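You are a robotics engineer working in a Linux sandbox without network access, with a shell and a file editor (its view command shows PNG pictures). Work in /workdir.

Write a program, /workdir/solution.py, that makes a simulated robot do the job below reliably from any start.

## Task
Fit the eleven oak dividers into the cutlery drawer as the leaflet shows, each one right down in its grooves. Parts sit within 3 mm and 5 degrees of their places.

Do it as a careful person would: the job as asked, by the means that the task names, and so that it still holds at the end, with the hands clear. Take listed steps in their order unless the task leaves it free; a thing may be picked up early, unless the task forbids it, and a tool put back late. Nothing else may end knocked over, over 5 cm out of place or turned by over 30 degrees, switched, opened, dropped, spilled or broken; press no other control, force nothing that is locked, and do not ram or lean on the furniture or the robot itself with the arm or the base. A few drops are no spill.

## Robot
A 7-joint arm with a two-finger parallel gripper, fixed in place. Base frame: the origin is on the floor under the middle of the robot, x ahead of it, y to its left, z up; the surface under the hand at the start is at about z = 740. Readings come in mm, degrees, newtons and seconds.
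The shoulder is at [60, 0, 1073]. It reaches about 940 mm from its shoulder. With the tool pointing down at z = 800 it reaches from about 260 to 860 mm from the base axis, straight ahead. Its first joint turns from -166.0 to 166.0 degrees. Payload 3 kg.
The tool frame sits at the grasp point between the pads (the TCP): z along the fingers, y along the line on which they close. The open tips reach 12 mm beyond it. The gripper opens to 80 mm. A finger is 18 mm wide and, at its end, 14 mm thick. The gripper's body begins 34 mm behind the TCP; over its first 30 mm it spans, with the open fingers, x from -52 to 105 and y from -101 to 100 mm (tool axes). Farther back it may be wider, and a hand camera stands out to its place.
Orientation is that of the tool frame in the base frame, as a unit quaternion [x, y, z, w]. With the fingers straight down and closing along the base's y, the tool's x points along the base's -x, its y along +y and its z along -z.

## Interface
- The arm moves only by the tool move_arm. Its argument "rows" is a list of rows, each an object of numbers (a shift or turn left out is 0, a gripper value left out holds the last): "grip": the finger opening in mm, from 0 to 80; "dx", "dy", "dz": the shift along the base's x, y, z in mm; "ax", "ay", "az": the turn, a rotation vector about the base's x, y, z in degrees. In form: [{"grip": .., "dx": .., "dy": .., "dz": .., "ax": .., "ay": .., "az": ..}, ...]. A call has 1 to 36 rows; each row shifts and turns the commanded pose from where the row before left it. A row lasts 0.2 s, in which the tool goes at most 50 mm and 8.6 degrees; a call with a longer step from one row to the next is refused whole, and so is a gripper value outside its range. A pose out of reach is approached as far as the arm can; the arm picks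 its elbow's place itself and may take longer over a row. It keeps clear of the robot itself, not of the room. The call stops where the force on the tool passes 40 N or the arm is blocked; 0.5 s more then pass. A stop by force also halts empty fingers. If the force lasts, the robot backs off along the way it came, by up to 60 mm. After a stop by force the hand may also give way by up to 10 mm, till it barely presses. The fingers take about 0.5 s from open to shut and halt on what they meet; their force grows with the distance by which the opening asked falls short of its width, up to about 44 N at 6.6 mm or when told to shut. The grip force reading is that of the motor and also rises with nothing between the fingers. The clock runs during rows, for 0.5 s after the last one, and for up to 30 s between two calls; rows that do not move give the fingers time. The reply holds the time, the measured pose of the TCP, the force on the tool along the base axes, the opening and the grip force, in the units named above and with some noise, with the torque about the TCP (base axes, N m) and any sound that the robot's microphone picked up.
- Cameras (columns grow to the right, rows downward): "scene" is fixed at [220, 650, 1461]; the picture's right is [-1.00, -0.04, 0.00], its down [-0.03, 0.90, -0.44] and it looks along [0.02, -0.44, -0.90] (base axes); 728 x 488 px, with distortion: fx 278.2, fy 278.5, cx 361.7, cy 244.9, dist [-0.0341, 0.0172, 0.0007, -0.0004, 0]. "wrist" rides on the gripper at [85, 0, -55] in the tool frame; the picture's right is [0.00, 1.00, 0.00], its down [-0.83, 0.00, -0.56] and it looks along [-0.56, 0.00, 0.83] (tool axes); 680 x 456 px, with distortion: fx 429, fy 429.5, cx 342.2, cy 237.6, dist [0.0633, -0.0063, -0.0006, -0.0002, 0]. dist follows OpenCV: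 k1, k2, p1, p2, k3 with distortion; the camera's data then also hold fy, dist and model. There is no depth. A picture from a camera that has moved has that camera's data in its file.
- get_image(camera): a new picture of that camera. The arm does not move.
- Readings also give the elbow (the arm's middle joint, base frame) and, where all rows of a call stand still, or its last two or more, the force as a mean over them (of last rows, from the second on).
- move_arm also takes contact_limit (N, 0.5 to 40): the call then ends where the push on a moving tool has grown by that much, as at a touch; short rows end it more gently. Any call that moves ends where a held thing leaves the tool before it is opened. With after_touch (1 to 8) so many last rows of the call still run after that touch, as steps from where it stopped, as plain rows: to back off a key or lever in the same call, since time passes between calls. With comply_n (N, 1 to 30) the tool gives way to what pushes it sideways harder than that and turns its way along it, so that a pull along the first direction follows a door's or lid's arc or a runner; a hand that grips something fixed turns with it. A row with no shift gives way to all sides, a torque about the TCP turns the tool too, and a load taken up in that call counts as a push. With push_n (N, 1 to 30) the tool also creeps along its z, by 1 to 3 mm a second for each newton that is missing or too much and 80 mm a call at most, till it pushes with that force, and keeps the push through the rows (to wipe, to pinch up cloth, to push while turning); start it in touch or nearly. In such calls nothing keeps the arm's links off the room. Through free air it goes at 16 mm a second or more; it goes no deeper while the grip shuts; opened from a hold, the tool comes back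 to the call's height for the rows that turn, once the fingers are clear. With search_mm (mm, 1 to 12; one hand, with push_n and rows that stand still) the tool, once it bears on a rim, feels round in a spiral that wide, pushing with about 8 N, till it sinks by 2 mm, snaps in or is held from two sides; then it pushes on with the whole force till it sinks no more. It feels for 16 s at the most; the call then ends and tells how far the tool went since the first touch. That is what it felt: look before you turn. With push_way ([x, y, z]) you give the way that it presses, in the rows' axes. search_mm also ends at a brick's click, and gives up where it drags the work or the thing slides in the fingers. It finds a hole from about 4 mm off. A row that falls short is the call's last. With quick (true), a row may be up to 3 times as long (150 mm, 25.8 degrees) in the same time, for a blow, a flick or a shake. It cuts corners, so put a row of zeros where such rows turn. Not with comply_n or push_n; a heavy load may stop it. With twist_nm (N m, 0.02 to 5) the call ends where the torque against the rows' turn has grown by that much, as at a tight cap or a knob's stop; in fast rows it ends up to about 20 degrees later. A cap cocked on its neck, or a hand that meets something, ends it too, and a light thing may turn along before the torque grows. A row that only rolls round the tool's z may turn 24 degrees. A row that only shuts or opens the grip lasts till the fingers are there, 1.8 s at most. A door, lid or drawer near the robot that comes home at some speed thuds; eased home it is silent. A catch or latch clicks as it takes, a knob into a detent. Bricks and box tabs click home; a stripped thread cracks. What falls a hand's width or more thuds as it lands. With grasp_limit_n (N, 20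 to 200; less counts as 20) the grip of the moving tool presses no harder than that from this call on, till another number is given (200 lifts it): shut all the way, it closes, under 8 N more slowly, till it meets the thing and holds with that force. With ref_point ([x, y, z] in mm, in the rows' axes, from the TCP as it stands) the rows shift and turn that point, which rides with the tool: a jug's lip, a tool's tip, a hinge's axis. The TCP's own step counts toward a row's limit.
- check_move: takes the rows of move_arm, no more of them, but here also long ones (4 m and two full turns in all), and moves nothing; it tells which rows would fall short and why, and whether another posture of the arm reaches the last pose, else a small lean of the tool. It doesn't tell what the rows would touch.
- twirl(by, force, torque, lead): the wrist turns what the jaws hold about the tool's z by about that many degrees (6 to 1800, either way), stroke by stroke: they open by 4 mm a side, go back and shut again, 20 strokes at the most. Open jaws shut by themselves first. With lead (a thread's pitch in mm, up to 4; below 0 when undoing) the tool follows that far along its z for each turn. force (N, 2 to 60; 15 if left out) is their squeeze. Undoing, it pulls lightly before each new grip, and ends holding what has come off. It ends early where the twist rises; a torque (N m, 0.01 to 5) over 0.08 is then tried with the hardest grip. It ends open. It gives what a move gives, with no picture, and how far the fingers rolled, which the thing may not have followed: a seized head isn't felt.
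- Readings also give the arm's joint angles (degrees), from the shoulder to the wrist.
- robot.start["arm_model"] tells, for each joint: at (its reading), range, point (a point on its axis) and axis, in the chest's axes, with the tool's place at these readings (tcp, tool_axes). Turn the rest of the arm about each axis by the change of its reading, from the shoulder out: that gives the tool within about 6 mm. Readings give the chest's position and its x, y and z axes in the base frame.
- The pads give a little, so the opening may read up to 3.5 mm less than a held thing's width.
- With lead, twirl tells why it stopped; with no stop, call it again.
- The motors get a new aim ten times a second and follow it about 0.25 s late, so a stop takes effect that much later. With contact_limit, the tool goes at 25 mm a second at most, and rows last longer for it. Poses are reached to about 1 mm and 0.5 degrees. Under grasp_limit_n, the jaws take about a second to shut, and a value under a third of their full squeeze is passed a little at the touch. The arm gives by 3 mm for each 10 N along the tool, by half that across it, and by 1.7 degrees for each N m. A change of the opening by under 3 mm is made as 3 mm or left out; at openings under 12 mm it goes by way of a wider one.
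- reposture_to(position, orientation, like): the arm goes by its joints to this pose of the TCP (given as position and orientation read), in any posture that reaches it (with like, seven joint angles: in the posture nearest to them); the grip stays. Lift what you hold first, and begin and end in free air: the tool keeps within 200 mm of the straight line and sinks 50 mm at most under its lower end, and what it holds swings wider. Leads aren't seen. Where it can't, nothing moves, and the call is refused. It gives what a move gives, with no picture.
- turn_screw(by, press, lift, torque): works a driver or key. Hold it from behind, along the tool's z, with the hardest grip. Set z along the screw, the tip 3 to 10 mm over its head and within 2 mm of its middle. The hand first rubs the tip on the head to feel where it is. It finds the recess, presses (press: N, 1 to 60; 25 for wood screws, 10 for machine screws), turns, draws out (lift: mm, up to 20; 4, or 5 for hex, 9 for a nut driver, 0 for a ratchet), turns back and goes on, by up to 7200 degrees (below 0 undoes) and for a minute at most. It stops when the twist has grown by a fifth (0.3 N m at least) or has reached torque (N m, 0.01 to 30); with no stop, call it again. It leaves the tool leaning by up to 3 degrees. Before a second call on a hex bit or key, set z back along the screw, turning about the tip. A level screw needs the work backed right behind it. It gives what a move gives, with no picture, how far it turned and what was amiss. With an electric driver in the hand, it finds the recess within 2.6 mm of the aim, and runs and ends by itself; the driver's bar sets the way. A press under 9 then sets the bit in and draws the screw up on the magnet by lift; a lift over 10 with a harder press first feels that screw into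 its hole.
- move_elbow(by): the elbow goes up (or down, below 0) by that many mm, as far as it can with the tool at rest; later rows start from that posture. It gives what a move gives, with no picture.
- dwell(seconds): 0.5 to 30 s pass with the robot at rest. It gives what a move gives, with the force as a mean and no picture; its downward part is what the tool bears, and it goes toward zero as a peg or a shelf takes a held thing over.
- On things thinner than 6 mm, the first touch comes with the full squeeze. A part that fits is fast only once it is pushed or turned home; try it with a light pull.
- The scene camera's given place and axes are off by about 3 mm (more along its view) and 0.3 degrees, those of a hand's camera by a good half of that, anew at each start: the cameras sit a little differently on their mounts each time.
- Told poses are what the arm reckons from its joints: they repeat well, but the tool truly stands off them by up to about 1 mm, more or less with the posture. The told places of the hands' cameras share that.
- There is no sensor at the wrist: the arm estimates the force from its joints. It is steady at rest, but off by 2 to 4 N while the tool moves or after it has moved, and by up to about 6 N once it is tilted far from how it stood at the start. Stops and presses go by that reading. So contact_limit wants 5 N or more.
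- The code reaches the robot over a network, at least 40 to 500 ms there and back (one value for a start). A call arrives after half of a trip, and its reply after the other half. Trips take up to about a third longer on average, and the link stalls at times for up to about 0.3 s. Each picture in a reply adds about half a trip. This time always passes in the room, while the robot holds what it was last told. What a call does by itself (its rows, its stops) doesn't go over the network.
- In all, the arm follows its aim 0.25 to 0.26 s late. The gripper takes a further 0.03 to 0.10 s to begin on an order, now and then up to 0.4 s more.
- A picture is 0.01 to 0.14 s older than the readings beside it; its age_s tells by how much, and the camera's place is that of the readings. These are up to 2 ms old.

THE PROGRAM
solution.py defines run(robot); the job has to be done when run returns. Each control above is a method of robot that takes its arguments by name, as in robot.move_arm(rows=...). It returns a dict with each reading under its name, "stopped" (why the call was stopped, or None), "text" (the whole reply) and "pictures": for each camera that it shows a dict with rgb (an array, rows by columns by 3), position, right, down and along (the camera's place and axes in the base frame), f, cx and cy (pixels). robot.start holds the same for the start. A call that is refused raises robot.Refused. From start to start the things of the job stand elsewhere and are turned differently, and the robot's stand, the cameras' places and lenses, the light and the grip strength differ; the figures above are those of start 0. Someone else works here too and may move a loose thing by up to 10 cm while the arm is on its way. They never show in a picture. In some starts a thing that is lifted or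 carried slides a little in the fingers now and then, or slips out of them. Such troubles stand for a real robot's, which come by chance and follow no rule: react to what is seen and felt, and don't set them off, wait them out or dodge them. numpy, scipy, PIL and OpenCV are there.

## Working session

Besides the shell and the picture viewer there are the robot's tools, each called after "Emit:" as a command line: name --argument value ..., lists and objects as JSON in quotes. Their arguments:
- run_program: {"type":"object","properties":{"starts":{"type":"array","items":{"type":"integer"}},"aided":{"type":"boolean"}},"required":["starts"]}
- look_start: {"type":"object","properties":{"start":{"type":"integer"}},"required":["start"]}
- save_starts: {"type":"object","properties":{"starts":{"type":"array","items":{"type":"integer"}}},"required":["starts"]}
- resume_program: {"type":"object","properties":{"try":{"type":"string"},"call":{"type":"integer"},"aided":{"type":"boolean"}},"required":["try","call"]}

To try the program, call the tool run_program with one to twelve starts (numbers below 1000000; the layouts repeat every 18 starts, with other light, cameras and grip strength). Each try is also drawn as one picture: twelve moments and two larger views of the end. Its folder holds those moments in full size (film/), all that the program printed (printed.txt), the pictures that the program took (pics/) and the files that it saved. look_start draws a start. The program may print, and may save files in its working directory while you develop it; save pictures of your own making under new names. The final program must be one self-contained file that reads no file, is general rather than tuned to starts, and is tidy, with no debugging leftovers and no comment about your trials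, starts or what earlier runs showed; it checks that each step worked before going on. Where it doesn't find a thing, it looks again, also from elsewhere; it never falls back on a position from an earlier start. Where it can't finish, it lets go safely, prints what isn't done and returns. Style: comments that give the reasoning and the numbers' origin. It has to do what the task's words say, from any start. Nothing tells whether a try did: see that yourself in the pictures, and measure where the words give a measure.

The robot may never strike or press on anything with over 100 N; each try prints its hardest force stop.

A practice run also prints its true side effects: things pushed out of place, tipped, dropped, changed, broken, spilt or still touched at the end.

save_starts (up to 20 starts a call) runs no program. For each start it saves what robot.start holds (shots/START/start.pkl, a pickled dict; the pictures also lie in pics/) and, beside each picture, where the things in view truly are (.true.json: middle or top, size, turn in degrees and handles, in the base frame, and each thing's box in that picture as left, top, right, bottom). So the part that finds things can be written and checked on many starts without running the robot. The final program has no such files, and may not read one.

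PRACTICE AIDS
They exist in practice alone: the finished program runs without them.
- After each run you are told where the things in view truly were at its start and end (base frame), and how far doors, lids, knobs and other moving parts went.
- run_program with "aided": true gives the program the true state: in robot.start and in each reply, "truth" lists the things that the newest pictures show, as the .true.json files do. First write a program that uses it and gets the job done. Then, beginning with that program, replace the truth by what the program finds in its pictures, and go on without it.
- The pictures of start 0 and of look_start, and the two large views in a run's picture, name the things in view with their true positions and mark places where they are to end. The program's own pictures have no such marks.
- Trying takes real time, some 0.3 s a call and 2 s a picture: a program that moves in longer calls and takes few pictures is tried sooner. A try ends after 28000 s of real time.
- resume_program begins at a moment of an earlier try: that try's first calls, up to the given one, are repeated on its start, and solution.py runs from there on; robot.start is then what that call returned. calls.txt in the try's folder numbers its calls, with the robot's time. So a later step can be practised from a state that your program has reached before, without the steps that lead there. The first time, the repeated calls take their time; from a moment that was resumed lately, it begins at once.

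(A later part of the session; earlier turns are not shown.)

View /workdir/runs/052_start182/film.png

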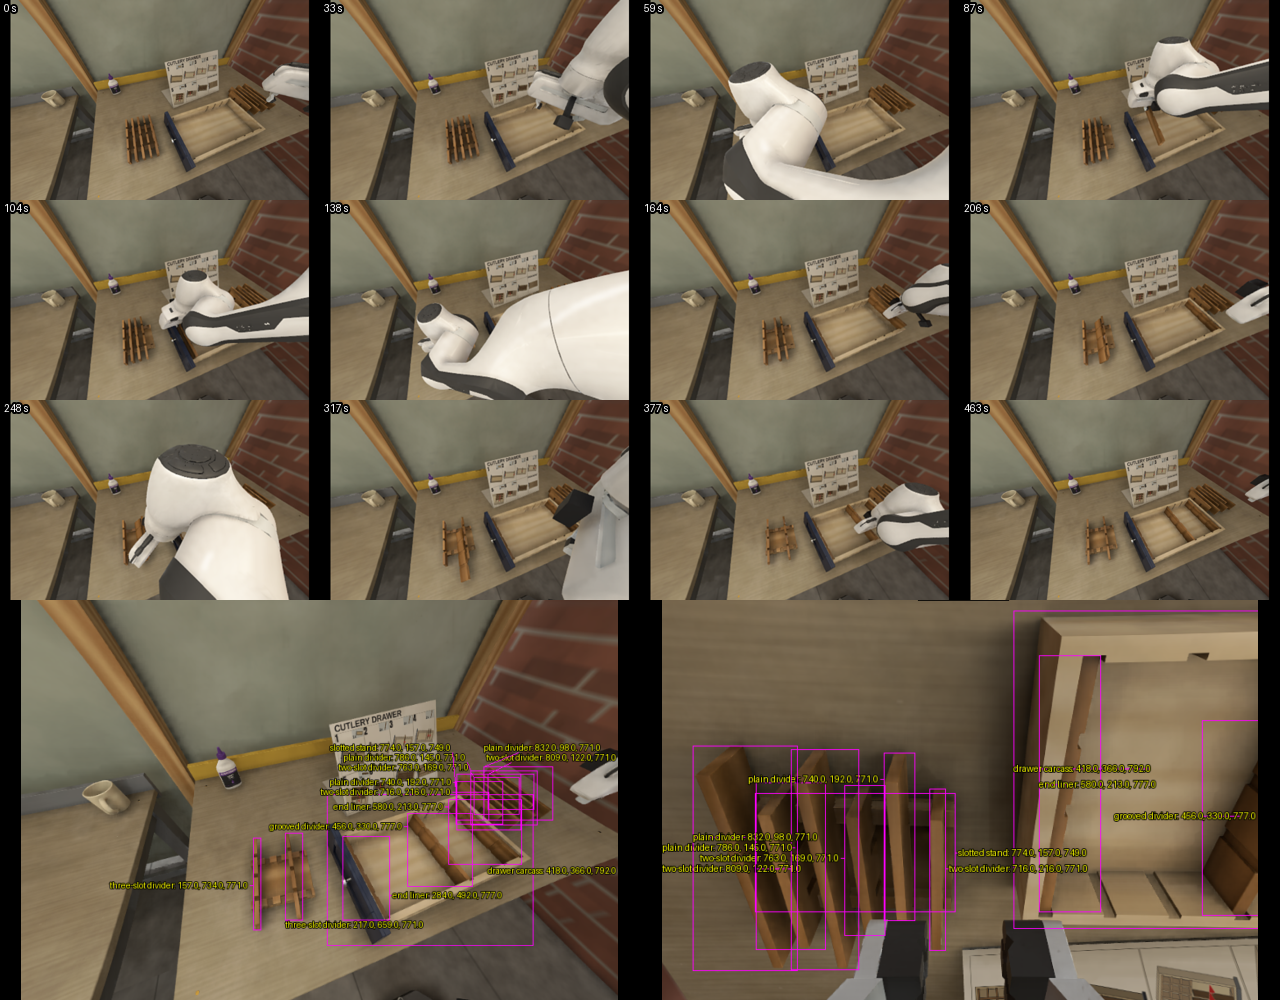

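```bash
cd /workdir; cat src/a_vision.py
```

```text
"""Fit the eleven oak dividers into the cutlery drawer, in the leaflet's order.

The drawer, the two stands and the board in the fingers are located by fitting their edges to
pictures of the wrist camera. The grooves leave 0.4 mm to each side and the arm only reaches its
aim to about 1 mm, so each board is leant, felt into its grooves and then stood up and lowered.

Units are mm, degrees and N. A pose is a 4 x 4 matrix.
"""
import collections
import contextlib
import copy
import functools
import itertools

import cv2
import numpy as np
from scipy import fft, ndimage
from scipy.spatial.transform import Rotation

# ---------------------------------------------------------------- poses


def pose(x=0.0, y=0.0, z=0.0, roll=0.0, pitch=0.0, yaw=0.0):
    """A shift, and turns about x (roll), then y (pitch), then z (yaw)."""
    T = np.eye(4)
    T[:3, :3] = Rotation.from_euler('xyz', [roll, pitch, yaw], degrees=True).as_matrix()
    T[:3, 3] = x, y, z
    return T


def parts_of(T):
    """The six arguments of pose() that give T."""
    return np.r_[T[:3, 3], Rotation.from_matrix(T[:3, :3]).as_euler('xyz', degrees=True)]


def inv(T):
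    return np.linalg.inv(T)


def carry(T, points):
    return np.asarray(points, float) @ T[:3, :3].T + T[:3, 3]


def yaw_of(T):
    return np.degrees(np.arctan2(T[1, 0], T[0, 0]))


def wrap(angle):
    return (angle + 180) % 360 - 180


def corners(low, high):
    return np.array(list(itertools.product(*zip(low, high))), float)


def span(reach, step):
    return np.arange(-reach, reach + 0.01, step)


def unit(vectors):
    return vectors / (np.linalg.norm(vectors, axis=-1, keepdims=True) + 1e-12)


def poses_from(*ranges):
    """pose() of every combination of six lists of arguments, and those arguments."""
    rows = np.array(list(itertools.product(*ranges)), float)
    poses = np.tile(np.eye(4), (len(rows), 1, 1))
    poses[:, :3, 3] = rows[:, :3]
    poses[:, :3, :3] = Rotation.from_euler('xyz', rows[:, 3:], degrees=True).as_matrix()
    return poses, rows


def distances(points, boxes):
    """From each point to the nearest of the boxes; below 0 inside one."""
    beyond = np.maximum(boxes[:, 0] - points[:, None], points[:, None] - boxes[:, 1])
    return (np.linalg.norm(np.maximum(beyond, 0), axis=2) + np.minimum(beyond.max(2), 0)).min(1)


# ---------------------------------------------------------------- the things
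# All sizes were measured by fitting these models to close pictures from many sides.

TABLE_Z = 740.0
HEIGHT = 50.0            # of every board
PLAY = 0.4               # between a board and each side, or the bottom, of its groove
LANES = (-56.0, 0.0, 56.0)     # where the lengthwise boards cross the crosswise ones
NOTCH = 10.8             # width of the boards' own grooves and slots
NOTCH_DEPTH = 3.0
EASED = 1.1              # radius of the boards' edges
BEVEL = 0.15             # from further off, they make a top face look this much smaller all round

# The drawer's frame: origin in the middle of the box at the height of its rim, x toward its back.
RIM = 68.0               # above the table
FLOOR = 12.0 - RIM
SEATED = FLOOR + HEIGHT  # top of a board that is right down
INNER_X, INNER_Y, WALL, GROOVE_DEPTH = 210.0, 107.0, 14.0, 4.0
FRONT = ((-242.0, -138.0, -RIM), (-224.0, 138.0, 105.0 - RIM))      # the tall front panel
KNOB = ((-261.0, -13.0, -28.5), (-242.0, 13.0, -2.5))
LINER_X, GROOVED_X, SLOTTED_X = 203.6, 33.4, (90.4, 146.4)

# A stand's frame: origin in the middle of the boards' tops, x along the boards.
STAND_TOP = 56.0         # above the table
STAND_PITCH = 33.0
COMB_X, COMB_TOP, PLATE_TOP = (47.0, 65.0), 18.0 - STAND_TOP, 6.0 - STAND_TOP

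# Length and thickness. A board's frame: origin in the middle of its top, x along it. A liner has
# its grooves on its +y face, the grooved divider on both.
SIZES = {'end liner': (221.2, 12.0), 'grooved divider': (221.2, 12.0),
         'three-slot divider': (221.2, 10.0), 'two-slot divider': (163.2, 10.0),
         'plain divider': (230.0, 10.0)}
CROSSWISE = ('end liner', 'grooved divider', 'three-slot divider')
SLOTTED = ('three-slot divider', 'two-slot divider')
STANDS = {'stand of crosswise boards': ('end liner', 'three-slot divider', 'grooved divider',
                                        'end liner', 'three-slot divider'),
          'stand of lengthwise boards': ('plain divider', 'two-slot divider') * 3}


class Shape:
    """The edges by which a thing is found, as points with directions, and its solid boxes."""

    def __init__(self, points, along, boxes):
        self.points, self.along, self.boxes = points, along, np.array(boxes, float)

    @classmethod
    def from_edges(cls, edges, boxes, spacing):
        points, along = [], []
        for a, b in np.array(edges, float):
            length = np.linalg.norm(b - a)
            # Corners are blurred, so the points keep a little way from them.
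            count = int((length - 3) / spacing) + 1
            steps = np.linspace(1.5, length - 1.5, count) if count > 1 else [length / 2]
            points += [a + (b - a) * s / length for s in steps]
            along += [(b - a) / length] * len(steps)
        return cls(np.array(points), np.array(along), boxes)

    @classmethod
    def joined(cls, members):
        """One shape from (shape, pose) pairs whose poses turn by quarter turns at most."""
        boxes = np.concatenate([carry(T, s.boxes) for s, T in members])
        return cls(np.concatenate([carry(T, s.points) for s, T in members]),
                   np.concatenate([s.along @ T[:3, :3].T for s, T in members]), np.sort(boxes, 1))

    def only(self, keep):
        return Shape(self.points[keep], self.along[keep], self.boxes)


def outline(points, z=0.0):
    return [((*a, z), (*b, z)) for a, b in zip(points, points[1:] + points[:1])]


def rectangle(x0, y0, x1, y1, z=0.0):
    return outline([(x0, y0), (x1, y0), (x1, y1), (x0, y1)], z)


def prism(faces):
    """The edges of two outlines and those that join them."""
    return [edge for face in faces for edge in zip(face, face[1:] + face[:1])] + list(zip(*faces))


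def board_shape(kind):
    """All edges of a board: its outline with the grooves or slots, drawn out to a prism."""
    x, y = (size / 2 - BEVEL for size in SIZES[kind])
    middles = {'two-slot divider': (-28.0, 28.0), 'plain divider': ()}.get(kind, LANES)
    notches = [(middle - NOTCH / 2 - BEVEL, middle + NOTCH / 2 + BEVEL) for middle in middles]
    cuts = [-x, *itertools.chain(*notches), x]

    def side(face, bottom):
        """One long side of the outline, notched from `face` to `bottom` if those differ."""
        steps = [p for a, b in notches for p in ((a, face), (a, bottom), (b, bottom), (b, face))]
        return [(-x, face), *steps * int(face != bottom), (x, face)]

    if kind in SLOTTED:
        top, low = (-HEIGHT / 2, -HEIGHT) if kind == 'three-slot divider' else (0, -HEIGHT / 2)
        points = side(0, top) + side(-HEIGHT, low)[::-1]
        faces = [[(a, face, c) for a, c in points] for face in (-y, y)]
        core = ((-x, -y, low), (x, y, top))
    else:
        grooved = {'end liner': (1, 0), 'grooved divider': (1, 1)}.get(kind, (0, 0))
        left, right = y - NOTCH_DEPTH * np.array(grooved)
        points = side(y, left) + side(-y, -right)[::-1]
        faces = [[(a, b, face) for a, b in points] for face in (0, -HEIGHT)]
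        core = ((-x, -right, -HEIGHT), (x, left, 0))
    boxes = [((a, -y, -HEIGHT), (b, y, 0)) for a, b in zip(cuts[::2], cuts[1::2])]
    return Shape.from_edges(prism(faces), boxes + [core], 3.0)


def stand_shape(slots):
    """A plate with two combs; `slots` lists the middles and thicknesses of the boards."""
    x, y = COMB_X[1], slots[-1][0] + 14
    cuts = [-y, *(middle + side * (thickness / 2 + 1) for middle, thickness in slots for side in (-1, 1)), y]
    teeth = [(a, c, b, d) for a, b in (COMB_X, (-x, -COMB_X[0])) for c, d in zip(cuts[::2], cuts[1::2])]
    solids = [(tooth, PLATE_TOP, COMB_TOP) for tooth in teeth] + [((-x, -y, x, y), -STAND_TOP, PLATE_TOP)]
    edges = [prism([[(*p, z) for p in ((a, c), (b, c), (b, d), (a, d))] for z in heights])
             for (a, c, b, d), *heights in solids]
    boxes = [((a, c, low), (b, d, high)) for (a, c, b, d), low, high in solids]
    return Shape.from_edges(sum(edges, []), boxes, 3.0)


def drawer_shape():
    """The rim with its five pairs of grooves, and the top of the front panel."""
    grooves = [(x - t / 2 - PLAY, x + t / 2 + PLAY) for x, t in (
        (-LINER_X, 12), (GROOVED_X, 12), (SLOTTED_X[0], 10), (SLOTTED_X[1], 10), (LINER_X, 12))]
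    x, y, deep = INNER_X + WALL, INNER_Y + WALL, INNER_Y + GROOVE_DEPTH
    side = [p for a, b in grooves for p in ((a, INNER_Y), (a, deep), (b, deep), (b, INNER_Y))][1:-1]
    edges = outline(side + [(a, -b) for a, b in side[::-1]]) + rectangle(-x, -y, x, y)
    edges += rectangle(*FRONT[0][:2], *FRONT[1][:2], FRONT[1][2])
    boxes = [FRONT, KNOB, ((-x, -y, -RIM), (-INNER_X, y, 0)), ((INNER_X, -y, -RIM), (x, y, 0)),
             ((-x, deep, -RIM), (x, y, 0)), ((-x, -y, -RIM), (x, -deep, 0)), ((-x, -y, -RIM), (x, y, FLOOR))]
    for (_, a), (b, _) in zip(grooves, grooves[1:]):
        boxes += [((a, INNER_Y, -RIM), (b, deep, 0)), ((a, -deep, -RIM), (b, -INNER_Y, 0))]
    return Shape.from_edges(edges, boxes, 3.0)


DRAWER = drawer_shape()
BOARDS = {kind: board_shape(kind) for kind in SIZES}
TOPS = {kind: shape.only(shape.points[:, 2] > -0.1) for kind, shape in BOARDS.items()}

# ---------------------------------------------------------------- pictures


class Picture:
    """A picture with its camera; `blind` marks the pixels that the hand and its load cover."""

    def __init__(self, data):
        self.data = data
        axes = np.array([data['right'], data['down'], data['along']], float).T
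        self.told = np.eye(4)
        self.told[:3, :3] = Rotation.from_matrix(axes).as_matrix()
        self.told[:3, 3] = data['position']
        self.camera = self.told
        # Scaled to one brightness, so that the thresholds hold under any light.
        rgb = data['rgb'].astype(np.float32)
        self.rgb = cv2.GaussianBlur(rgb * np.float32(110 / max(rgb.mean(), 1)), (0, 0), 0.8)
        self.slopes = [cv2.Sobel(self.rgb, cv2.CV_32F, *way) / 8 for way in ((1, 0), (0, 1))]
        self.blind = np.ones(rgb.shape[:2], np.uint8)
        self.blind[6:-4, 4:-4] = 0

    def pixels(self, seen):
        """Where points given in the camera's frame appear; -1000 for those far out of view."""
        d = self.data
        k1, k2, p1, p2, k3 = d['dist']
        depth = np.maximum(seen[..., 2], 1.0)
        x, y = seen[..., 0] / depth, seen[..., 1] / depth
        r = x * x + y * y
        radial = 1 + r * (k1 + r * (k2 + r * k3))
        uv = np.stack([d['f'] * (x * radial + 2 * p1 * x * y + p2 * (r + 2 * x * x)) + d['cx'],
                       d['fy'] * (y * radial + p1 * (r + 2 * y * y) + 2 * p2 * x * y) + d['cy']], -1)
        return np.where(((r < 4) & (seen[..., 2] > 1))[..., None], uv, -1000.0)

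    def project(self, points):
        return self.pixels(carry(inv(self.camera), points))

    def rays(self, uv):
        """The lines of sight of pixels, as unit vectors in the base frame."""
        d = self.data
        lens = np.array([[d['f'], 0, d['cx']], [0, d['fy'], d['cy']], [0, 0, 1]], float)
        flat = cv2.undistortPoints(uv.reshape(-1, 1, 2), lens, np.array(d['dist'], float))[:, 0]
        return unit(np.c_[flat, np.ones(len(flat))] @ self.camera[:3, :3].T).reshape(*uv.shape[:-1], 3)

    def cover(self, points, margin):
        """Marks the hull of these points (base frame) as blind, with a margin in pixels."""
        uv = self.project(points)
        uv = uv[uv[:, 0] > -1000]
        if len(uv) > 2:
            hull = cv2.convexHull(np.round(uv).astype(np.int32))
            cv2.fillConvexPoly(self.blind, hull, 1)
            cv2.polylines(self.blind, [hull], True, 1, 2 * margin)

    def sees(self, uv):
        return sample(self.blind, uv, cv2.INTER_NEAREST, 1) == 0

    def strength(self, uv, normals):
        """How fast the colour changes along the normals, in grey levels a pixel."""
        slope = sum(sample(s, uv) * normals[..., i, None] for i, s in enumerate(self.slopes))
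        return np.linalg.norm(slope, axis=-1)


def sample(image, uv, how=cv2.INTER_LINEAR, outside=0):
    flat = uv.reshape(-1, 2).astype(np.float32)
    # OpenCV's maps may not be longer than 32767 either way, so the list is folded into rows.
    grid = np.pad(flat, ((0, 1024 - len(flat) % 1024), (0, 0))).reshape(-1, 1024, 2)
    values = cv2.remap(image, grid, None, how, borderValue=outside)
    return values.reshape(-1, *image.shape[2:])[:len(flat)].reshape(uv.shape[:-1] + image.shape[2:])


def hidden(eye, points, boxes):
    """Which points have one of the boxes between them and the eye."""
    rays = (eye - points + 1e-9)[:, None]
    near, far = ((boxes[:, i] + inset - points[:, None]) / rays for i, inset in ((0, .3), (1, -.3)))
    enter, leave = np.minimum(near, far).max(2), np.maximum(near, far).min(2)
    return ((enter < leave) & (leave > 0) & (enter < 1)).any(1)


def edge_pixels(picture, seen, along):
    """Pixels, unit normals and pixels per mm of edge points given in the camera's frame."""
    uv = picture.pixels(seen)
    tangent = 10 * (picture.pixels(seen + 0.1 * along) - uv) + 1e-9
    scale = np.linalg.norm(tangent, axis=-1)
    return uv, tangent[..., ::-1] * [1, -1] / scale[..., None], scale


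def shape_pixels(picture, shape, poses):
    """edge_pixels of a shape at each of many poses in the base frame."""
    seen = inv(picture.camera) @ poses
    turn = seen[:, :3, :3].transpose(0, 2, 1)
    return edge_pixels(picture, shape.points @ turn + seen[:, None, :3, 3], shape.along @ turn)


# A real edge changes by 3 grey levels a pixel or more; grain and wood figure stay under that.
FAINTEST = 3.0


class Match:
    """For each visible edge point of a shape, the picture's best edge within `reach` pixels."""

    def __init__(self, picture, shape, in_camera, reach):
        uv, normals, _ = edge_pixels(picture, carry(in_camera, shape.points),
                                     shape.along @ in_camera[:3, :3].T)
        keep = picture.sees(uv)
        keep[keep] = ~hidden(inv(in_camera)[:3, 3], shape.points[keep], shape.boxes)
        self.picture, self.points, self.along = picture, shape.points[keep], shape.along[keep]
        uv, self.normals = uv[keep], normals[keep]
        steps = np.arange(-reach - 0.5, reach + 0.6, 0.5)
        across = self.normals[:, None]
        profile = picture.strength(uv[:, None] + across * steps[:, None], across)
        before, middle, after = profile[:, :-2], profile[:, 1:-1], profile[:, 2:]
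        peaks = middle * ((middle >= before) & (middle > after))
        best = (peaks * np.exp(-0.5 * (steps[1:-1] / reach) ** 2)).argmax(1)
        rows = np.arange(len(uv))
        self.strength = peaks[rows, best]
        # A parabola through the samples one pixel to each side gives the fraction of a pixel.
< truncated lines 331-410 >
...ep = 2 * radius / size
    axis = (np.arange(size) - size // 2) * step
    grid = np.stack([*np.meshgrid(axis, axis), np.zeros((size, size))], -1) + centre
    uv = picture.project(grid)
    plan = cv2.GaussianBlur(sample(picture.rgb, uv), (0, 0), 0.8)
    slope = cv2.Sobel(plan, cv2.CV_32F, 1, 0) + 1j * cv2.Sobel(plan, cv2.CV_32F, 0, 1)
    doubled = (slope ** 2).sum(2) / 64
    field = doubled / (np.abs(doubled) + 16)
    usable = cv2.erode(picture.sees(uv).astype(np.uint8), np.ones((5, 5)))
    if oak is not None:
        usable &= cv2.dilate((oakness(plan) > oak).astype(np.uint8), np.ones((3, 3)))
    spectrum = fft.fft2((field * usable).astype(np.complex64))
    inside = np.abs(axis) <= half
    found = []
    for yaw in yaws:
        turn = pose(yaw=yaw)
        cells = np.round(carry(turn, top.points)[:, :2] / step).astype(int) % size
        along = carry(turn, top.along)
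        template = np.zeros((size, size), np.complex64)
        np.add.at(template, (cells[:, 1], cells[:, 0]), -(along[:, 0] + 1j * along[:, 1]) ** 2)
        score = fft.ifft2(spectrum * fft.fft2(template).conj()).real * inside * inside[:, None]
        for _ in range(count):
            row, column = np.unravel_index(score.argmax(), score.shape)
            found.append((score[row, column] / len(cells), pose(*grid[row, column], yaw=yaw)))
            score[np.ix_(np.abs(axis - axis[row]) < 20, np.abs(axis - axis[column]) < 20)] = 0
    best = []
    for score, T in sorted(found, key=lambda item: -item[0]):
        if all(np.linalg.norm(T[:3, 3] - other[:3, 3]) > 20 for _, other in best):
            best.append((score, T))
            if len(best) == count:
                break
    return best


# ---------------------------------------------------------------- the board in the fingers
# The flat of the pads fixes it sideways, but it can slide and pivot between them. The camera
# looks down on its near end from 5 cm, and along its top to the fingers.


def grip_on(held):
    """The middle of the pads' hold, about which a board pivots, in the board's frame."""
    return pose(*inv(held)[:3, 3] * [1, 0, 1] - [0, 0, 5])


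def crease_pixel(picture, kind, held):
    """Where the middle of the near end's upper edge appears, for one pose or many."""
    x = (SIZES[kind][0] / 2 - 0.5) * np.sign(held[..., 0, 0].mean())
    return picture.project((picture.tool @ held @ (x, 0, -0.1, 1))[..., :3])


def crease_row(picture, kind, held):
    """The row in which the picture shows that edge.

    The edge is eased and shows as a band of some 9 rows. It needs no particular ground behind
    it: going up the picture along the smooth top, it is the first sharp change of colour. The
    edge of a shadow is spread over 20 rows or more and is filtered out.
    """
    column = np.clip(crease_pixel(picture, kind, held)[0], 100, 580)
    strip = picture.data['rgb'][:, int(column) - 12:int(column) + 13].mean(1)
    slope = ndimage.gaussian_filter1d(np.log(strip + 4), 1, axis=0, order=1)
    change = np.linalg.norm(slope - ndimage.median_filter(slope, (21, 1)), axis=1)
    rows = np.arange(len(change))
    # The window stops 30 mm short of the fingers, and so of the first slot.
    stop = carry(picture.tool @ held, (inv(held)[0, 3] + 30 * np.sign(held[0, 0]), 0, 0))
    window = (rows > 8) & (rows < np.clip(picture.project(stop)[1], 50, 440))
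    band = np.maximum(change - 2 * np.percentile(change[window], 30), 0) * window
    smooth = ndimage.gaussian_filter1d(band, 3)
    last = rows[smooth >= min(0.5 * smooth.max(), 0.015)].max()
    band = band * (rows > last - 15) * (rows <= last)
    return band @ rows / max(band.sum(), 1e-9)


def pivoted(picture, kind, held, rows):
    """`held`, pivoted about the grip so far that the crease appears so many rows lower."""
    grip = grip_on(held)
    poses = held @ grip @ poses_from([0], [0], [0], [0], span(20, 0.25), [0])[0] @ inv(grip)
    shifts = crease_pixel(picture, kind, poses)[:, 1] - crease_pixel(picture, kind, held)[1]
    return poses[np.abs(shifts - rows).argmin()]


def silhouette(kind, eye):
    """The outline of a held board's near end as seen from `eye`.

    The points lie where the lines of sight graze the eased edges.
    """
    x, y = np.array(SIZES[kind]) / 2 - EASED
    end = np.sign(eye[0])
    path = [(end * (x - 75), y, -EASED), (end * x, y, -EASED)]
    path += [(end * x, y, EASED - HEIGHT)] * int(abs(eye[0]) > x + EASED)
    path += [(a, -b, c) for a, b, c in path[::-1]]
    shape = Shape.from_edges(list(zip(path, path[1:])), np.zeros((0, 2, 3)), 1.0)
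    shape.points += EASED * end * unit(np.cross(eye - shape.points, shape.along))
    return shape.only((np.abs(shape.points[:, :1] - LANES).min(1) > NOTCH / 2 + 1.5) | (kind not in CROSSWISE))


def fit_held(picture, kind, guess):
    """The pose of the held board in the tool's frame, as `pose`, from a picture over pale ground.

    The top's width and taper give height and pitch, the end's edges the place along the board.
    """
    to_camera = inv(picture.camera) @ picture.tool
    grip, hue = grip_on(guess), oakness(picture.rgb)
    crease = crease_row(picture, kind, guess)

    def outline_at(T):
        return silhouette(kind, inv(to_camera @ T)[:3, 3])

    def best(T, width, *ranges):
        """Of T moved about the grip, the pose that has oak inside its outline and none outside."""
        moves, rows = poses_from(*ranges, [0])
        poses = T @ grip @ moves @ inv(grip)
        off = np.abs(crease_pixel(picture, kind, poses)[:, 1] - crease)
        poses, rows = (values[off < off.min() + 6] for values in (poses, rows))
        uv, normals, scale = shape_pixels(picture, outline_at(T).only(slice(0, None, 2)), picture.tool @ poses)
        outward = normals * width * np.sign(T[0, 0])
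        blurred = cv2.GaussianBlur(hue, (0, 0), width / 2)
        step = sample(blurred, uv - outward) - sample(blurred, uv + outward)
        # Capped, so that one glaring edge cannot outweigh the rest; nearer poses win a tie.
        score = (np.clip(step, -0.1, 0.4) * scale * picture.sees(uv)).sum(1)
        return poses[(score - 0.1 * np.linalg.norm(rows, axis=1)).argmax()]

    def refined(start, loose):
        def place(x):
            return start @ grip @ pose(*x) @ inv(grip)

        fit = Fit([(picture, outline_at(start))], lambda x: [to_camera @ place(x)],
                  (3, 1, loose, 1, loose, 0.5), (3, 3, 2, 2, 2))
        fit.pose, fit.crease = place(fit.x), crease
        return fit

    rough = best(guess, 3.5, span(14, 1), span(2.1, 0.7), span(9, 1.5), [0], span(18, 1.5))
    moved = refined(best(rough, 2, span(2, 0.5), span(0.4, 0.2), span(3, 1), [0], span(3, 0.5)), 3)
    # A sheen on the eased edges can feign a millimetre or two of height. So the board is taken
    # to have kept its height and pitch unless the picture clearly says otherwise.
    kept = refined(best(guess, 2, span(2, 0.25), span(2.2, 0.1), [0], span(1, 1), [0]), 0.01)
    LOG('   kept', kept.hits.sum(), kept.count, 'moved', moved.hits.sum(), moved.count, parts_of(inv(grip) @ inv(guess) @ moved.pose @ grip))  # DBG
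    return moved if moved.support > min(0.96, 1.18 * kept.support) else kept


# ---------------------------------------------------------------- a board that lies anyhow


def novel_edges(picture, known, oak):
    """Straight edges at oak that no known thing explains, and a blurred field of their directions.

    `known` lists (shape, pose) pairs. The edges come as pairs of rays to their ends. The field
    holds doubled angles, as in scan().
    """
    usable = 1 - picture.blind
    usable &= cv2.dilate((oakness(picture.rgb) > oak).astype(np.uint8), np.ones((7, 7)))
    explained = np.zeros(usable.shape + (2,), np.float32)
    for shape, T in known:
        shape = shape.only(~hidden(inv(inv(picture.camera) @ T)[:3, 3], shape.points, shape.boxes))
        uv, normals, _ = (values[0] for values in shape_pixels(picture, shape, T[None]))
        for point, (x, y) in zip(np.round(uv).astype(int).tolist(), normals):
            cv2.circle(explained, point, 3, (x * x - y * y, 2 * x * y), -1)
    # Logarithms make an edge in the shade count as much as one in the light.
    light = np.log(picture.rgb + 12) * 100
    slope = cv2.Sobel(light, cv2.CV_32F, 1, 0) + 1j * cv2.Sobel(light, cv2.CV_32F, 0, 1)
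    doubled = (slope ** 2).sum(2) / 64
    field = doubled / (np.abs(doubled) + 25)
    field = np.stack([field.real, field.imag], -1).astype(np.float32) * usable[..., None]
    field *= ((field * explained).sum(2) <= 0.9 * np.linalg.norm(field, axis=2))[..., None]
    grey = np.clip(light.mean(2) - 300, 0, 255).astype(np.uint8)
    ends = cv2.createLineSegmentDetector().detect(grey)[0].reshape(-1, 2, 2).astype(float)
    ends = ends[np.linalg.norm(ends[:, 1] - ends[:, 0], axis=1) > 25]
    uv = ends[:, :1] + (ends[:, 1:] - ends[:, :1]) * np.linspace(0, 1, 12)[:, None]
    normals = unit(ends[:, 1:] - ends[:, :1])[..., ::-1] * [1, -1]
    return picture.rays(ends)[agreement(field, uv, normals).mean(1) > 0.2], cv2.GaussianBlur(field, (0, 0), 1.5)


def agreement(field, uv, normals):
    """How clearly a field of doubled angles has edges with these normals at these pixels."""
    values, x, y = sample(field, uv), normals[..., 0], normals[..., 1]
    return values[..., 0] * (x * x - y * y) + values[..., 1] * 2 * x * y


def lines_in_space(pictures, edges):
    """Pairs of end points of the lines in which edges of two pictures can meet."""
    lines = [np.zeros((0, 2, 3))]
    for (a, rays), (b, others) in itertools.combinations(zip(pictures, edges), 2):
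        eye, other_eye = a.camera[:3, 3], b.camera[:3, 3]
        # Each edge spans a plane with its eye; the rays of the one picture meet the other's planes.
        planes, other_planes = (unit(np.cross(r[:, 0], r[:, 1])) for r in (rays, others))
        base = other_eye - eye
        here = (other_planes @ base)[:, None] / (np.einsum('iek,jk->ije', rays, other_planes) + 1e-9)
        there = (planes @ -base)[:, None, None] / (np.einsum('jek,ik->ije', others, planes) + 1e-9)
        ends = np.concatenate([eye + here[..., None] * rays[:, None], other_eye + there[..., None] * others], 2)
        along = unit(ends[:, :, 1] - ends[:, :, 0])
        steps = np.einsum('ijek,ijk->ije', ends - ends[:, :, :1], along)
        first, last = np.maximum(steps[..., 2:].min(2), 0), np.minimum(steps[..., 2:].max(2), steps[..., 1])
        keep = (last - first > 12) & (np.abs(planes @ other_planes.T) < np.cos(np.radians(10)))
        keep &= (np.ptp(steps, axis=2) < 240) & (np.abs(ends[..., 2] - TABLE_Z - 115) < 120).all(2)
        reach = np.stack([steps.min(2), steps.max(2)], 2)
        lines.append((ends[:, :, :1] + reach[..., None] * along[:, :, None])[keep])
    return np.concatenate(lines)


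def locate(pictures, kind, known, oak, guesses=()):
    """Fits of a loose board to pictures from several sides, the best first.

    Its straight edges are triangulated. The board is then rolled about each likely line and slid
    along it until its other edges show too. `depth` is how far it would reach into known things.
    """
    edges, fields = zip(*(novel_edges(picture, known, oak) for picture in pictures))
    half = np.array([*SIZES[kind], HEIGHT]) / 2
    box = corners(-half + 0.3, half - 0.3)
    frame = Shape.from_edges([(a, b) for a, b in itertools.combinations(box, 2)
                              if (a != b).sum() == 1 and a[1] == b[1]], np.zeros((0, 2, 3)), 12.0)
    sides = np.sign(frame.points) * (np.abs(frame.along) < 0.5)
    inside = poses_from(np.linspace(-half[0] + 4, half[0] - 4, 28), [0], span(20, 10), [0], [0], [0])[1][:, :3]

    def depth(points):
        free = [distances(carry(inv(T), points), shape.boxes) for shape, T in known]
        return -np.min(free + [points[:, 2] - TABLE_Z], axis=0)

    def evidence(poses, weights):
        """For the box at each pose, how well the pictures show those edges that face them."""
        total = 0
        for picture, field in zip(pictures, fields):
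            eyes = (inv(poses) @ picture.camera)[:, None, :3, 3]
            uv, normals, _ = shape_pixels(picture, frame, poses)
            total += (agreement(field, uv, normals) * (sides * eyes > half).any(2)) @ weights
        return total

    lines = lines_in_space(pictures, edges)
    points = lines[:, :1] + (lines[:, 1:] - lines[:, :1]) * np.linspace(0, 1, 10)[:, None]
    along, lengths = unit(lines[:, 1] - lines[:, 0]), np.linalg.norm(lines[:, 1] - lines[:, 0], axis=1)
    shown = [agreement(field, *edge_pixels(picture, carry(inv(picture.camera), points),
                                           along[:, None] @ picture.camera[:3, :3])[:2]).mean(1)
             for picture, field in zip(pictures, fields)]
    # Any two pictures agree on their own line, so it is the others that tell.
    order = np.argsort(-np.sort(shown, 0)[:-1].sum(0) * np.sqrt(lengths))[:300]
    rolls = poses_from([0], [0], [0], np.arange(0, 360, 4), [0], [0])[0]
    rolls = np.concatenate([rolls @ pose(0, half[1] - 0.3, side * (half[2] - 0.3)) for side in (1, -1)])
    slides = poses_from(span(half[0], 2), [0], [0], [0], [0], [0])[0]
    lengthwise = np.abs(frame.along[:, 0])
    found = []
    for i in [i for i in order if np.median(depth(points[i])) < -2][:40]:
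        across = unit(np.cross((0.01, 0, 1), along[i]))
        line = pose(*points[i].mean(0))
        line[:3, :3] = np.c_[along[i], across, np.cross(along[i], across)]
        for j in np.argsort(-evidence(line @ rolls, lengthwise))[:4]:
            poses = line @ slides @ rolls[j]
            scores = evidence(poses, 2 - lengthwise)
            if depth(carry(poses[scores.argmax()], inside)).max() < 4:
                found.append((scores.max(), poses[scores.argmax()]))
    starts = [T @ pose(z=-half[2]) for T in guesses]
    for _, T in sorted(found, key=lambda item: -item[0]):
        others = [carry(other, box) for other in starts]
        apart = [np.linalg.norm(carry(T, box)[:, None] - other, axis=2).min(1).max() for other in others]
        if len(starts) < 8 and min(apart, default=99) > 5:
            starts.append(T)

    def refined(middle):
        def place(x):
            return middle @ pose(*x) @ pose(z=half[2])

        fit = Fit([(picture, BOARDS[kind]) for picture in pictures],
                  lambda x: [inv(picture.camera) @ place(x) for picture in pictures],
                  (5, 5, 5, 8, 3, 3), (6, 4, 3, 2, 2))
        fit.pose = place(fit.x)
        fit.depth = depth(carry(fit.pose @ pose(z=-half[2]), inside)).max()
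        return fit

    # Turned over about its length, a board has its slots or grooves on the other side.
    fits = [refined(T @ pose(roll=roll)) for T in starts for roll in (0, 180)]
    # It neither reaches into other things nor floats: its middle plane is about 5 mm from its bed.
    return sorted((fit for fit in fits if -10 < fit.depth < 1), key=lambda fit: -fit.hits.sum() * fit.support)
```

```bash
cd /workdir; cut -c1-150 runs/052_start182/calls.txt | tail -60; ls runs/052_start182/pics | tail -24; cat t12.py; cat t14.py
```

```text
152 349.4 s move_arm
153 351.2 s move_arm
154 356.1 s move_arm
155 356.2 s get_image
156 358.0 s move_arm
157 358.1 s get_image
158 360.0 s move_arm
159 362.2 s move_arm
160 364.2 s move_arm
161 365.4 s move_arm
162 366.7 s move_arm
163 368.1 s move_arm
164 370.9 s move_arm
165 372.9 s move_arm
166 373.0 s get_image
167 374.5 s move_arm
168 376.9 s move_arm
169 377.0 s get_image
170 378.3 s move_arm
171 379.9 s move_arm
172 381.4 s move_arm
173 382.6 s move_arm
174 384.6 s move_arm
175 387.8 s move_arm
176 390.8 s move_arm
177 392.8 s move_arm
178 397.4 s move_arm
179 398.6 s move_arm
180 398.7 s get_image
181 400.8 s move_arm
182 400.9 s get_image
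183 404.6 s move_arm
184 404.8 s get_image
185 408.0 s move_arm
186 408.1 s get_image
187 411.4 s move_arm
188 411.6 s get_image
189 418.7 s move_arm
190 418.8 s get_image
191 425.4 s move_arm
192 425.5 s get_image
193 427.8 s move_arm
194 427.9 s get_image
195 433.5 s move_arm
196 433.6 s get_image
197 436.6 s move_arm
198 436.7 s get_image
199 440.0 s move_arm
200 440.1 s get_image
201 443.4 s move_arm
202 443.5 s get_image
203 450.6 s move_arm
204 450.8 s get_image
205 453.8 s move_arm
206 453.9 s get_image
207 459.4 s move_arm
208 459.5 s get_image
209 461.3 s move_arm
210 461.4 s get_image
211 462.8 s move_arm
224_wrist.json
224_wrist.png
227_wrist.json
227_wrist.png
229_wrist.json
229_wrist.png
231_wrist.json
231_wrist.png
233_wrist.json
233_wrist.png
235_wrist.json
235_wrist.png
237_wrist.json
237_wrist.png
240_wrist.json
240_wrist.png
242_wrist.json
242_wrist.png
244_wrist.json
244_wrist.png
246_wrist.json
246_wrist.png
248_wrist.json
248_wrist.png
import sys,glob,json; sys.path[:0]=['/workdir']
from solution import *
def load(png,width=80):
    d=json.load(open(png[:-4]+'.json')); d['rgb']=cv2.imread(png)[:,:,::-1].copy()
    p=Picture(d); p.tool=p.told@inv(MOUNT)
    for side in (1,-1):
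        for thick, low, high in ((15, -8, TIP), (28, -34, -3)):
            p.cover(carry(p.tool,corners((-10, side*width/2, low), (10, side*(width/2+thick), high))),10)
    return p
if __name__=='__main__':
    F=sorted(glob.glob('data/049_start148/pics/*_wrist.png'))
    print(list(json.load(open(F[4][:-4]+'.json'))))
    for f in F[1:8]:
        p=load(f); c=np.array([371,347,808.])
        T=scan(p,DRAWER,c,130,np.arange(0,180,1.5),None,3)[0][1]
        for turn in (0,180):
            fit=fit_flat(p,DRAWER,T@pose(yaw=turn))
            print(f[-13:],np.round(parts_of(fit.pose)[[0,1,2,5]],1),fit.hits.sum(),len(fit.hits),round(fit.support,2),np.round(fit.support_along(0),2),np.round(fit.support_along(1),2))
"""Replays calibration on saved pictures with an injected camera shift. argv: module, runs pattern, shifts"""
import sys,glob,json,pickle,importlib.util,time,os; sys.path[:0]=['/workdir']
os.environ['OMP_NUM_THREADS']=os.environ['OPENBLAS_NUM_THREADS']='1'
import numpy as np,cv2
from multiprocessing import Pool
spec=importlib.util.spec_from_file_location('sol',sys.argv[1]); S=importlib.util.module_from_spec(spec); spec.loader.exec_module(S)
cv2.setNumThreads(1)
def one(a):
    d,shift=a; start=int(d.split('start')[1])
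    st=pickle.load(open(f'/workdir/shots/{start%18}/start.pkl','rb'))
    F=sorted(glob.glob(d+'/pics/*_wrist.png'))[1:12]; D=[]
    for f in F:
        x=json.load(open(f[:-4]+'.json')); x['rgb']=cv2.imread(f)[:,:,::-1].copy()
        x['position']=np.array(x['position'])+np.array([x['right'],x['down'],x['along']]).T@shift
        D.append((S.Picture(x).told@S.inv(S.MOUNT),x))
    class R:
        start=st
        def get_image(s,camera):
            return {'pictures':{'wrist':min(D,key=lambda t:S.gap(t[0],job.arm.aim)@(1,4))[1]}}
    job=S.Job(R()); n=[0]
    def travel(T): job.arm.aim=T; n[0]+=1
    job.travel=travel; t=time.process_time()
    try: job.calibrate()
    except S.Trouble as e: return f'{start} {shift} TROUBLE {e}'
    t=time.process_time()-t
    p=S.parts_of(job.drawer.pose)
    T=[t for t in json.load(open(glob.glob(f'/workdir/shots/{start%18}/**/*scene*.true.json',recursive=True)[0]))] if 0 else None
    return f'{start} {shift} pose {np.round(p[[0,1,2,5]],1)} err {np.round(job.arm.errors[:3]+shift,1)} {np.round(job.arm.errors[3:],2)} looks {n[0]} cpu {t:.0f}'
if __name__=='__main__':
    shifts=eval(sys.argv[3])
    jobs=[(d,np.array(s)) for d in sorted(glob.glob('/workdir/data/'+sys.argv[2])) for s in shifts]
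    with Pool() as P:
        for r in P.imap(one,jobs): print(r,flush=True)
```

```bash
cd /workdir; sed -n 328,413p src/a_vision.py; cat src/b_arm.py
```

```text
        rows = np.arange(len(uv))
        self.strength = peaks[rows, best]
        # A parabola through the samples one pixel to each side gives the fraction of a pixel.
        centre = uv + self.normals * steps[1:-1][best][:, None]
        a, c = (picture.strength(centre + s * self.normals, self.normals) for s in (-1, 1))
        shift = np.clip(0.5 * (a - c) / np.minimum(a + c - 2 * self.strength, -1e-6), -0.5, 0.5)
        self.found = centre + self.normals * shift[:, None]
        self.weights = np.clip((self.strength - FAINTEST / 2) / (2 * FAINTEST), 0, 1)

    def misses(self, in_camera):
        uv = self.picture.pixels(carry(in_camera, self.points))
        return ((uv - self.found) * self.normals).sum(1)


class Fit:
    """Fits shapes to pictures by robust least squares over a list of numbers x.

    `views` lists (picture, shape); `poses(x)` gives each shape's pose in its camera's frame.
    x starts at 0 and is drawn back toward it by `spread`, its expected size. The edges are
    matched anew for each of the `reaches`. `hits` tells which of the visible edge points lie on an
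    edge of the picture, and `support` is their share.
    """

    def __init__(self, views, poses, spread, reaches=(4, 3, 2, 2)):
        x, prior = np.zeros(len(spread)), 1 / np.square(spread, dtype=float)
        for reach in reaches:
            matches = [Match(*view, T, reach) for view, T in zip(views, poses(x))]

            def misses(x):
                return np.concatenate([m.misses(T) for m, T in zip(matches, poses(x))])

            start = left = misses(x)
            J = np.array([(misses(x + 0.01 * e) - start) / 0.01 for e in np.eye(len(x))]).T
            trust = np.concatenate([m.weights for m in matches])
            for scale in np.linspace(reach / 2, reach / 5, 5):
                weighted = J.T * (trust / (1 + (left / scale) ** 2))
                normal = weighted @ J + np.diag(prior)
                step = -np.linalg.solve(normal, weighted @ start + prior * x)
                left = start + J @ step
            x = x + step
        self.x = x
        self.error = np.sqrt(np.diag(np.linalg.inv(normal)))  # DBG
        self.along = np.concatenate([m.along for m in matches])
        self.hits = (np.abs(left) < 1) & (np.concatenate([m.strength for m in matches]) > FAINTEST)
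        self.count = len(left)  # DBG
        self.support = self.hits.sum() / max(len(left), 1)

    def support_along(self, axis):
        """Support and number of the edge points that run along one axis of the shape."""
        hits = self.hits[np.abs(self.along[:, axis]) > 0.9]
        return hits.sum() / max(len(hits), 1), len(hits)


def fit_flat(picture, shape, guess, reaches=(6, 4, 3, 2, 2)):
    """Refines the pose of a thing that stands level, as `pose`.

    Its height is left a millimetre free: by that much the arm's own reckoning varies with posture.
    """
    def place(x):
        return guess @ pose(*x[:3], yaw=x[3])

    fit = Fit([(picture, shape)], lambda x: [inv(picture.camera) @ place(x)], (10, 10, 1, 5), reaches)
    fit.pose = place(fit.x)
    return fit


def oakness(rgb):
    """Red over blue, as a logarithm: 0.4 more for the oak than for the drawer or the table."""
    return np.log((rgb[..., 0] + 4) / (rgb[..., 2] + 4))


def scan(picture, shape, centre, half, yaws, oak=None, count=3):
    """The likeliest level poses of a shape within `half` of a centre, at the centre's height.

    The picture is redrawn from above in that plane, where the shape's top has its true size and
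    can be matched by correlation. Edge directions are compared as doubled angles, so that it does
    not matter which side is the brighter, and clutter of all directions cancels out. With `oak`,
    only edges of things redder than that count. Gives (score, pose) pairs, the best first.
    """
    top = shape.only(np.abs(shape.points[:, 2]) < 0.1)
    radius = half + np.linalg.norm(top.points, axis=1).max()
    size = fft.next_fast_len(int(min(2 * radius, 480)))
    step = 2 * radius / size
    axis = (np.arange(size) - size // 2) * step
    grid = np.stack([*np.meshgrid(axis, axis), np.zeros((size, size))], -1) + centre
    uv = picture.project(grid)

# ---------------------------------------------------------------- the arm

DOWN = pose(pitch=180)   # fingers down; the camera is behind them and looks along +x
MOUNT = pose(85, 0, -55, roll=-34.2, yaw=90)     # the wrist camera in the tool's frame, as told
TIP = 12.0               # the fingers reach this far beyond the TCP
CRUISE = TABLE_Z + 190   # height of the TCP at which a held board passes 3 cm over the front panel


def hand_points(opening):
    """Points on the fingers, the hand, its camera and the wrist behind them (tool frame)."""
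    fingers = [(x, side * (opening / 2 + share * (14 + max(0, -4 - z) * 0.56)), z)
               for x in (-9, 0, 9) for side in (1, -1) for share in (0, 0.5, 1)
               for z in np.linspace(-34, TIP, 10)]
    underside = [(x, y, -np.interp(abs(y), (88, 98, 102), (34, 41, 50)))
                 for x in range(-32, 33, 8) for y in range(-102, 103, 6)]
    flanks = [(x, y, z) for x in (-32, 0, 32) for y in range(-102, 103, 17) for z in (-55, -75, -95)]
    camera = [(x, y, z) for x in range(42, 107, 8) for y in (-24, -8, 8, 24) for z in (-49, -67, -85)]
    wrist = [(55 * np.cos(a), 55 * np.sin(a), z) for a in np.radians(range(0, 360, 30))
             for z in range(-240, -59, 30)]
    return np.array(fingers + underside + flanks + camera + wrist, float)


class Trouble(Exception):
    """A step did not work, and trying it again has not helped."""


class Slipped(Exception):
    """The board has left the fingers."""


def tilt_of(tool):
    """How far the fingers are from pointing straight down."""
    return np.degrees(np.arccos(np.clip(-tool[2, 2], -1, 1)))


def heading_of(tool):
    return yaw_of(tool @ DOWN)


def raised(T, z):
    """The same pose at another height."""
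    return pose(z=z - T[2, 3]) @ T


def between(a, b, share):
    turn = Rotation.from_matrix(b[:3, :3] @ a[:3, :3].T).as_rotvec()
    T = np.eye(4)
    T[:3, :3] = Rotation.from_rotvec(share * turn).as_matrix() @ a[:3, :3]
    T[:3, 3] = a[:3, 3] + share * (b[:3, 3] - a[:3, 3])
    return T


def difference(a, b):
    """Shift and rotation vector that lead from pose a to pose b, in the base's axes."""
    turn = Rotation.from_matrix(b[:3, :3] @ a[:3, :3].T).as_rotvec(degrees=True)
    return np.r_[b[:3, 3] - a[:3, 3], turn]


def gap(a, b):
    """How far two poses are apart, in mm and in degrees."""
    return np.linalg.norm(difference(a, b).reshape(2, 3), axis=1)


class Arm:
    """The robot, moved by poses. `aim` is the commanded pose, `tool` the measured one."""

    def __init__(self, robot):
        self.robot = robot
        # The readings lie a constant millimetre or so off the poses told with the pictures.
        # All poses here are reckoned as the pictures have them.
        self.offset = np.zeros(3)
        self.read(robot.start)
        self.aim = Picture(robot.start['pictures']['wrist']).told @ inv(MOUNT)
        self.offset, self.tool = (self.aim - self.tool)[:3, 3], self.aim
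        self.shoulder = np.add(robot.start['chest position'], robot.start['arm_model']['point'][0])
        self.errors = np.zeros(8)        # of the camera on its mount and of the hand's tilt
        self.load = 0.0                  # the opening at which something is held

    def read(self, reply):
        self.tool = pose(*self.offset + reply['position'])
        self.tool[:3, :3] = Rotation.from_quat(reply['orientation']).as_matrix()
        self.width, self.joints = reply['width'], reply['joint angles']
        self.force = np.array(reply['wrist_force'], float)  # DBG
        self.reply = reply  # DBG

    def move(self, *targets, step=40.0, turn=8.0, **options):
        """Goes straight through the targets, `step` mm a row at most. True if it got there."""
        path = [self.aim]
        for target in targets:
            count = int(np.ceil(max(*gap(path[-1], target) / (step, turn), 1)))
            path += [between(path[-1], target, (i + 1) / count) for i in range(count)]
        for first in range(0, len(path) - 1, 35):
            part = path[first:first + 36]
            rows = [dict(zip(('dx', 'dy', 'dz', 'ax', 'ay', 'az'), difference(a, b).tolist()))
                    for a, b in zip(part, part[1:])]
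            reply = self.robot.move_arm(rows=rows + [{'dz': 0.0}], **options)
            self.read(reply)
            LOG('  mv', len(rows), 'e', difference(part[-1], self.tool), 'F', self.force, 'M', reply['moment'], 'w', self.width, 'j', np.round(self.joints).astype(int).tolist(), 't', reply['time_s'], reply['stopped'] or '')  # DBG
            if self.width < self.load - 4:
                self.aim, self.load = self.tool, 0.0
                raise Slipped
            if reply['stopped'] or gap(part[-1], self.tool)[0] > 8:
                if not reply['stopped']: LOG('  SHORT', reply['text'].replace('\n', ' | '))  # DBG
                # The robot takes its aim back along the path to where the tool has got.
                fine = [between(a, b, s) for a, b in zip(part, part[1:]) for s in np.arange(0, 1.01, 0.1)]
                self.aim = min(fine, key=lambda T: gap(T, self.tool).sum())
                if gap(self.aim, self.tool)[0] > 2:
                    self.aim = self.tool
                return False
            self.aim = part[-1]
        if 'contact_limit' not in options:
            # The tool goes in steps of 1 mm and 0.5 degrees, so one reading in free air tells
            # little; an error that lasts is taken in over several.
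            self.aim = between(self.aim, self.tool, 0.3)
        return True

    def grip(self, width):
        self.read(self.robot.move_arm(rows=[{'grip': float(width)}, {'dz': 0.0}]))
        self.load = self.width * (width == 0)
        LOG('  grip', width, self.width, self.reply['grasp_force'], 'F', self.force)  # DBG

    def azimuth(self, tool):
        x, y, _ = tool[:3, 3] - self.shoulder
        return np.degrees(np.arctan2(y, x))

    def wrist_for(self, tool):
        """The last joint's angle at a pose, taken in the middle 360 degrees of its range.

        Its range is -209 to 119; with the tool down it is the arm's azimuth less the heading.
        """
        return wrap(self.azimuth(tool) - heading_of(tool) + 45) - 45

    def reaches(self, tool, spare=14):
        """Whether a pose keeps a little off the stretched and the folded arm and the wrist's stops.

        From the arm's model: the wrist is 207 mm behind the TCP and 88 mm nearer to the shoulder,
        and can be from 212 to 719 mm from the shoulder.
        """
        wrist = carry(tool, (0, 0, -207)) - self.shoulder
        along = wrist @ tool[:3, 2]
        across = np.linalg.norm(wrist - along * tool[:3, 2]) - 88
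        return 240 < np.hypot(along, across) < 705 and abs(self.wrist_for(tool) + 45) < 164 - spare

    def route(self, target, height):
        """Poses that swing from above the tool to above the target, at least at that height."""
        start, end = (raised(T, max(T[2, 3], height)) for T in (self.aim, target))
        swing = self.azimuth(end) - self.azimuth(start)
        # Of the two ways round, the one that keeps the last joint within its range.
        turn = wrap(heading_of(end) - heading_of(start))
        turn += 360 * round((swing - (self.wrist_for(end) - self.joints[6]) - turn) / 360)
        unturned = pose(*end[:3, 3], yaw=-turn) @ pose(*-end[:3, 3]) @ end
        count = int(max(gap(start, end)[0] / 28, (abs(turn) + gap(start, unturned)[1]) / 5)) + 1
        path = [start]
        for i in range(1, count + 1):
            share = (1 - np.cos(np.pi * i / count)) / 2      # eases in and out
            T = between(start, unturned, share)
            path.append(pose(*T[:3, 3], yaw=share * turn) @ pose(*-T[:3, 3]) @ T)
        return path

    def swing(self, target, height):
        return self.move(*self.route(target, height), target, step=45, turn=8.3)

    def perch(self, azimuth):
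        """A pose high over the table's near edge, well away from everything."""
        return pose(*self.shoulder[:2], TABLE_Z + 390, yaw=azimuth) @ pose(400) @ DOWN

    def unwind(self):
        """Brings the elbow back over the line from the shoulder to the hand."""
        azimuth = self.azimuth(self.aim)
        perch = self.perch(azimuth)
        self.swing(perch, CRUISE + 60)
        place = dict(position=(perch[:3, 3] - self.offset).tolist(),
                     orientation=Rotation.from_matrix(perch[:3, :3]).as_quat().tolist())
        # Where the arm finds no way to that posture, it goes on in the one that it has.
        with contextlib.suppress(self.robot.Refused):
            self.read(self.robot.reposture_to(like=[azimuth, -20, 0, 130, 0, 70, 0], **place))
        LOG(' UNWIND', self.joints, difference(perch, self.tool), self.reply['time_s'], self.reply['stopped'])  # DBG
        self.aim = self.tool

    def aimed(self, tool, point, past=None):
        """The pose shifted level so that the camera sees a point straight ahead, or behind `past`."""
        camera = tool @ MOUNT
        way = camera[:3, 2] if past is None else past - camera[:3, 3]
        seen = camera[:3, 3] + way * (point[2] - camera[2, 3]) / way[2]
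        return pose(*(point - seen)) @ tool

    def viewpoint(self, point, heading, distance, pitch=0.0):
        """The pose from which the camera sees a point from that distance."""
        tool = pose(yaw=heading) @ pose(pitch=-pitch) @ DOWN
        return pose(*(point - carry(tool @ MOUNT, (0, 0, distance)))) @ tool

    def true_poses(self, picture, errors):
        """Where the tool and the camera truly were when a picture was taken.

        The first six errors are the camera's pose on its mount. The last two are a tilt of the
        hand along and across the arm's plane, which comes from the zero marks of the joints.
        """
        tool = picture.told @ inv(MOUNT)
        plane = pose(*tool[:3, 3], yaw=self.azimuth(tool))
        tool = plane @ pose(roll=errors[6], pitch=errors[7]) @ inv(plane) @ tool
        return tool, tool @ MOUNT @ pose(*errors[:6])

    def look(self):
        picture = Picture(self.robot.get_image(camera='wrist')['pictures']['wrist'])
        picture.tool, picture.camera = self.true_poses(picture, self.errors)
        for side in (1, -1):
            for thick, low, high in ((15, -8, TIP), (28, -34, -3)):
                finger = corners((-10, side * self.width / 2, low), (10, side * (self.width / 2 + thick), high))
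                picture.cover(carry(picture.tool, finger), 10)
        KEEP(picture, self)  # DBG
        self.offset += 0.2 * (picture.tool - self.tool)[:3, 3]
        self.tool = picture.told @ inv(MOUNT)
        return picture
```

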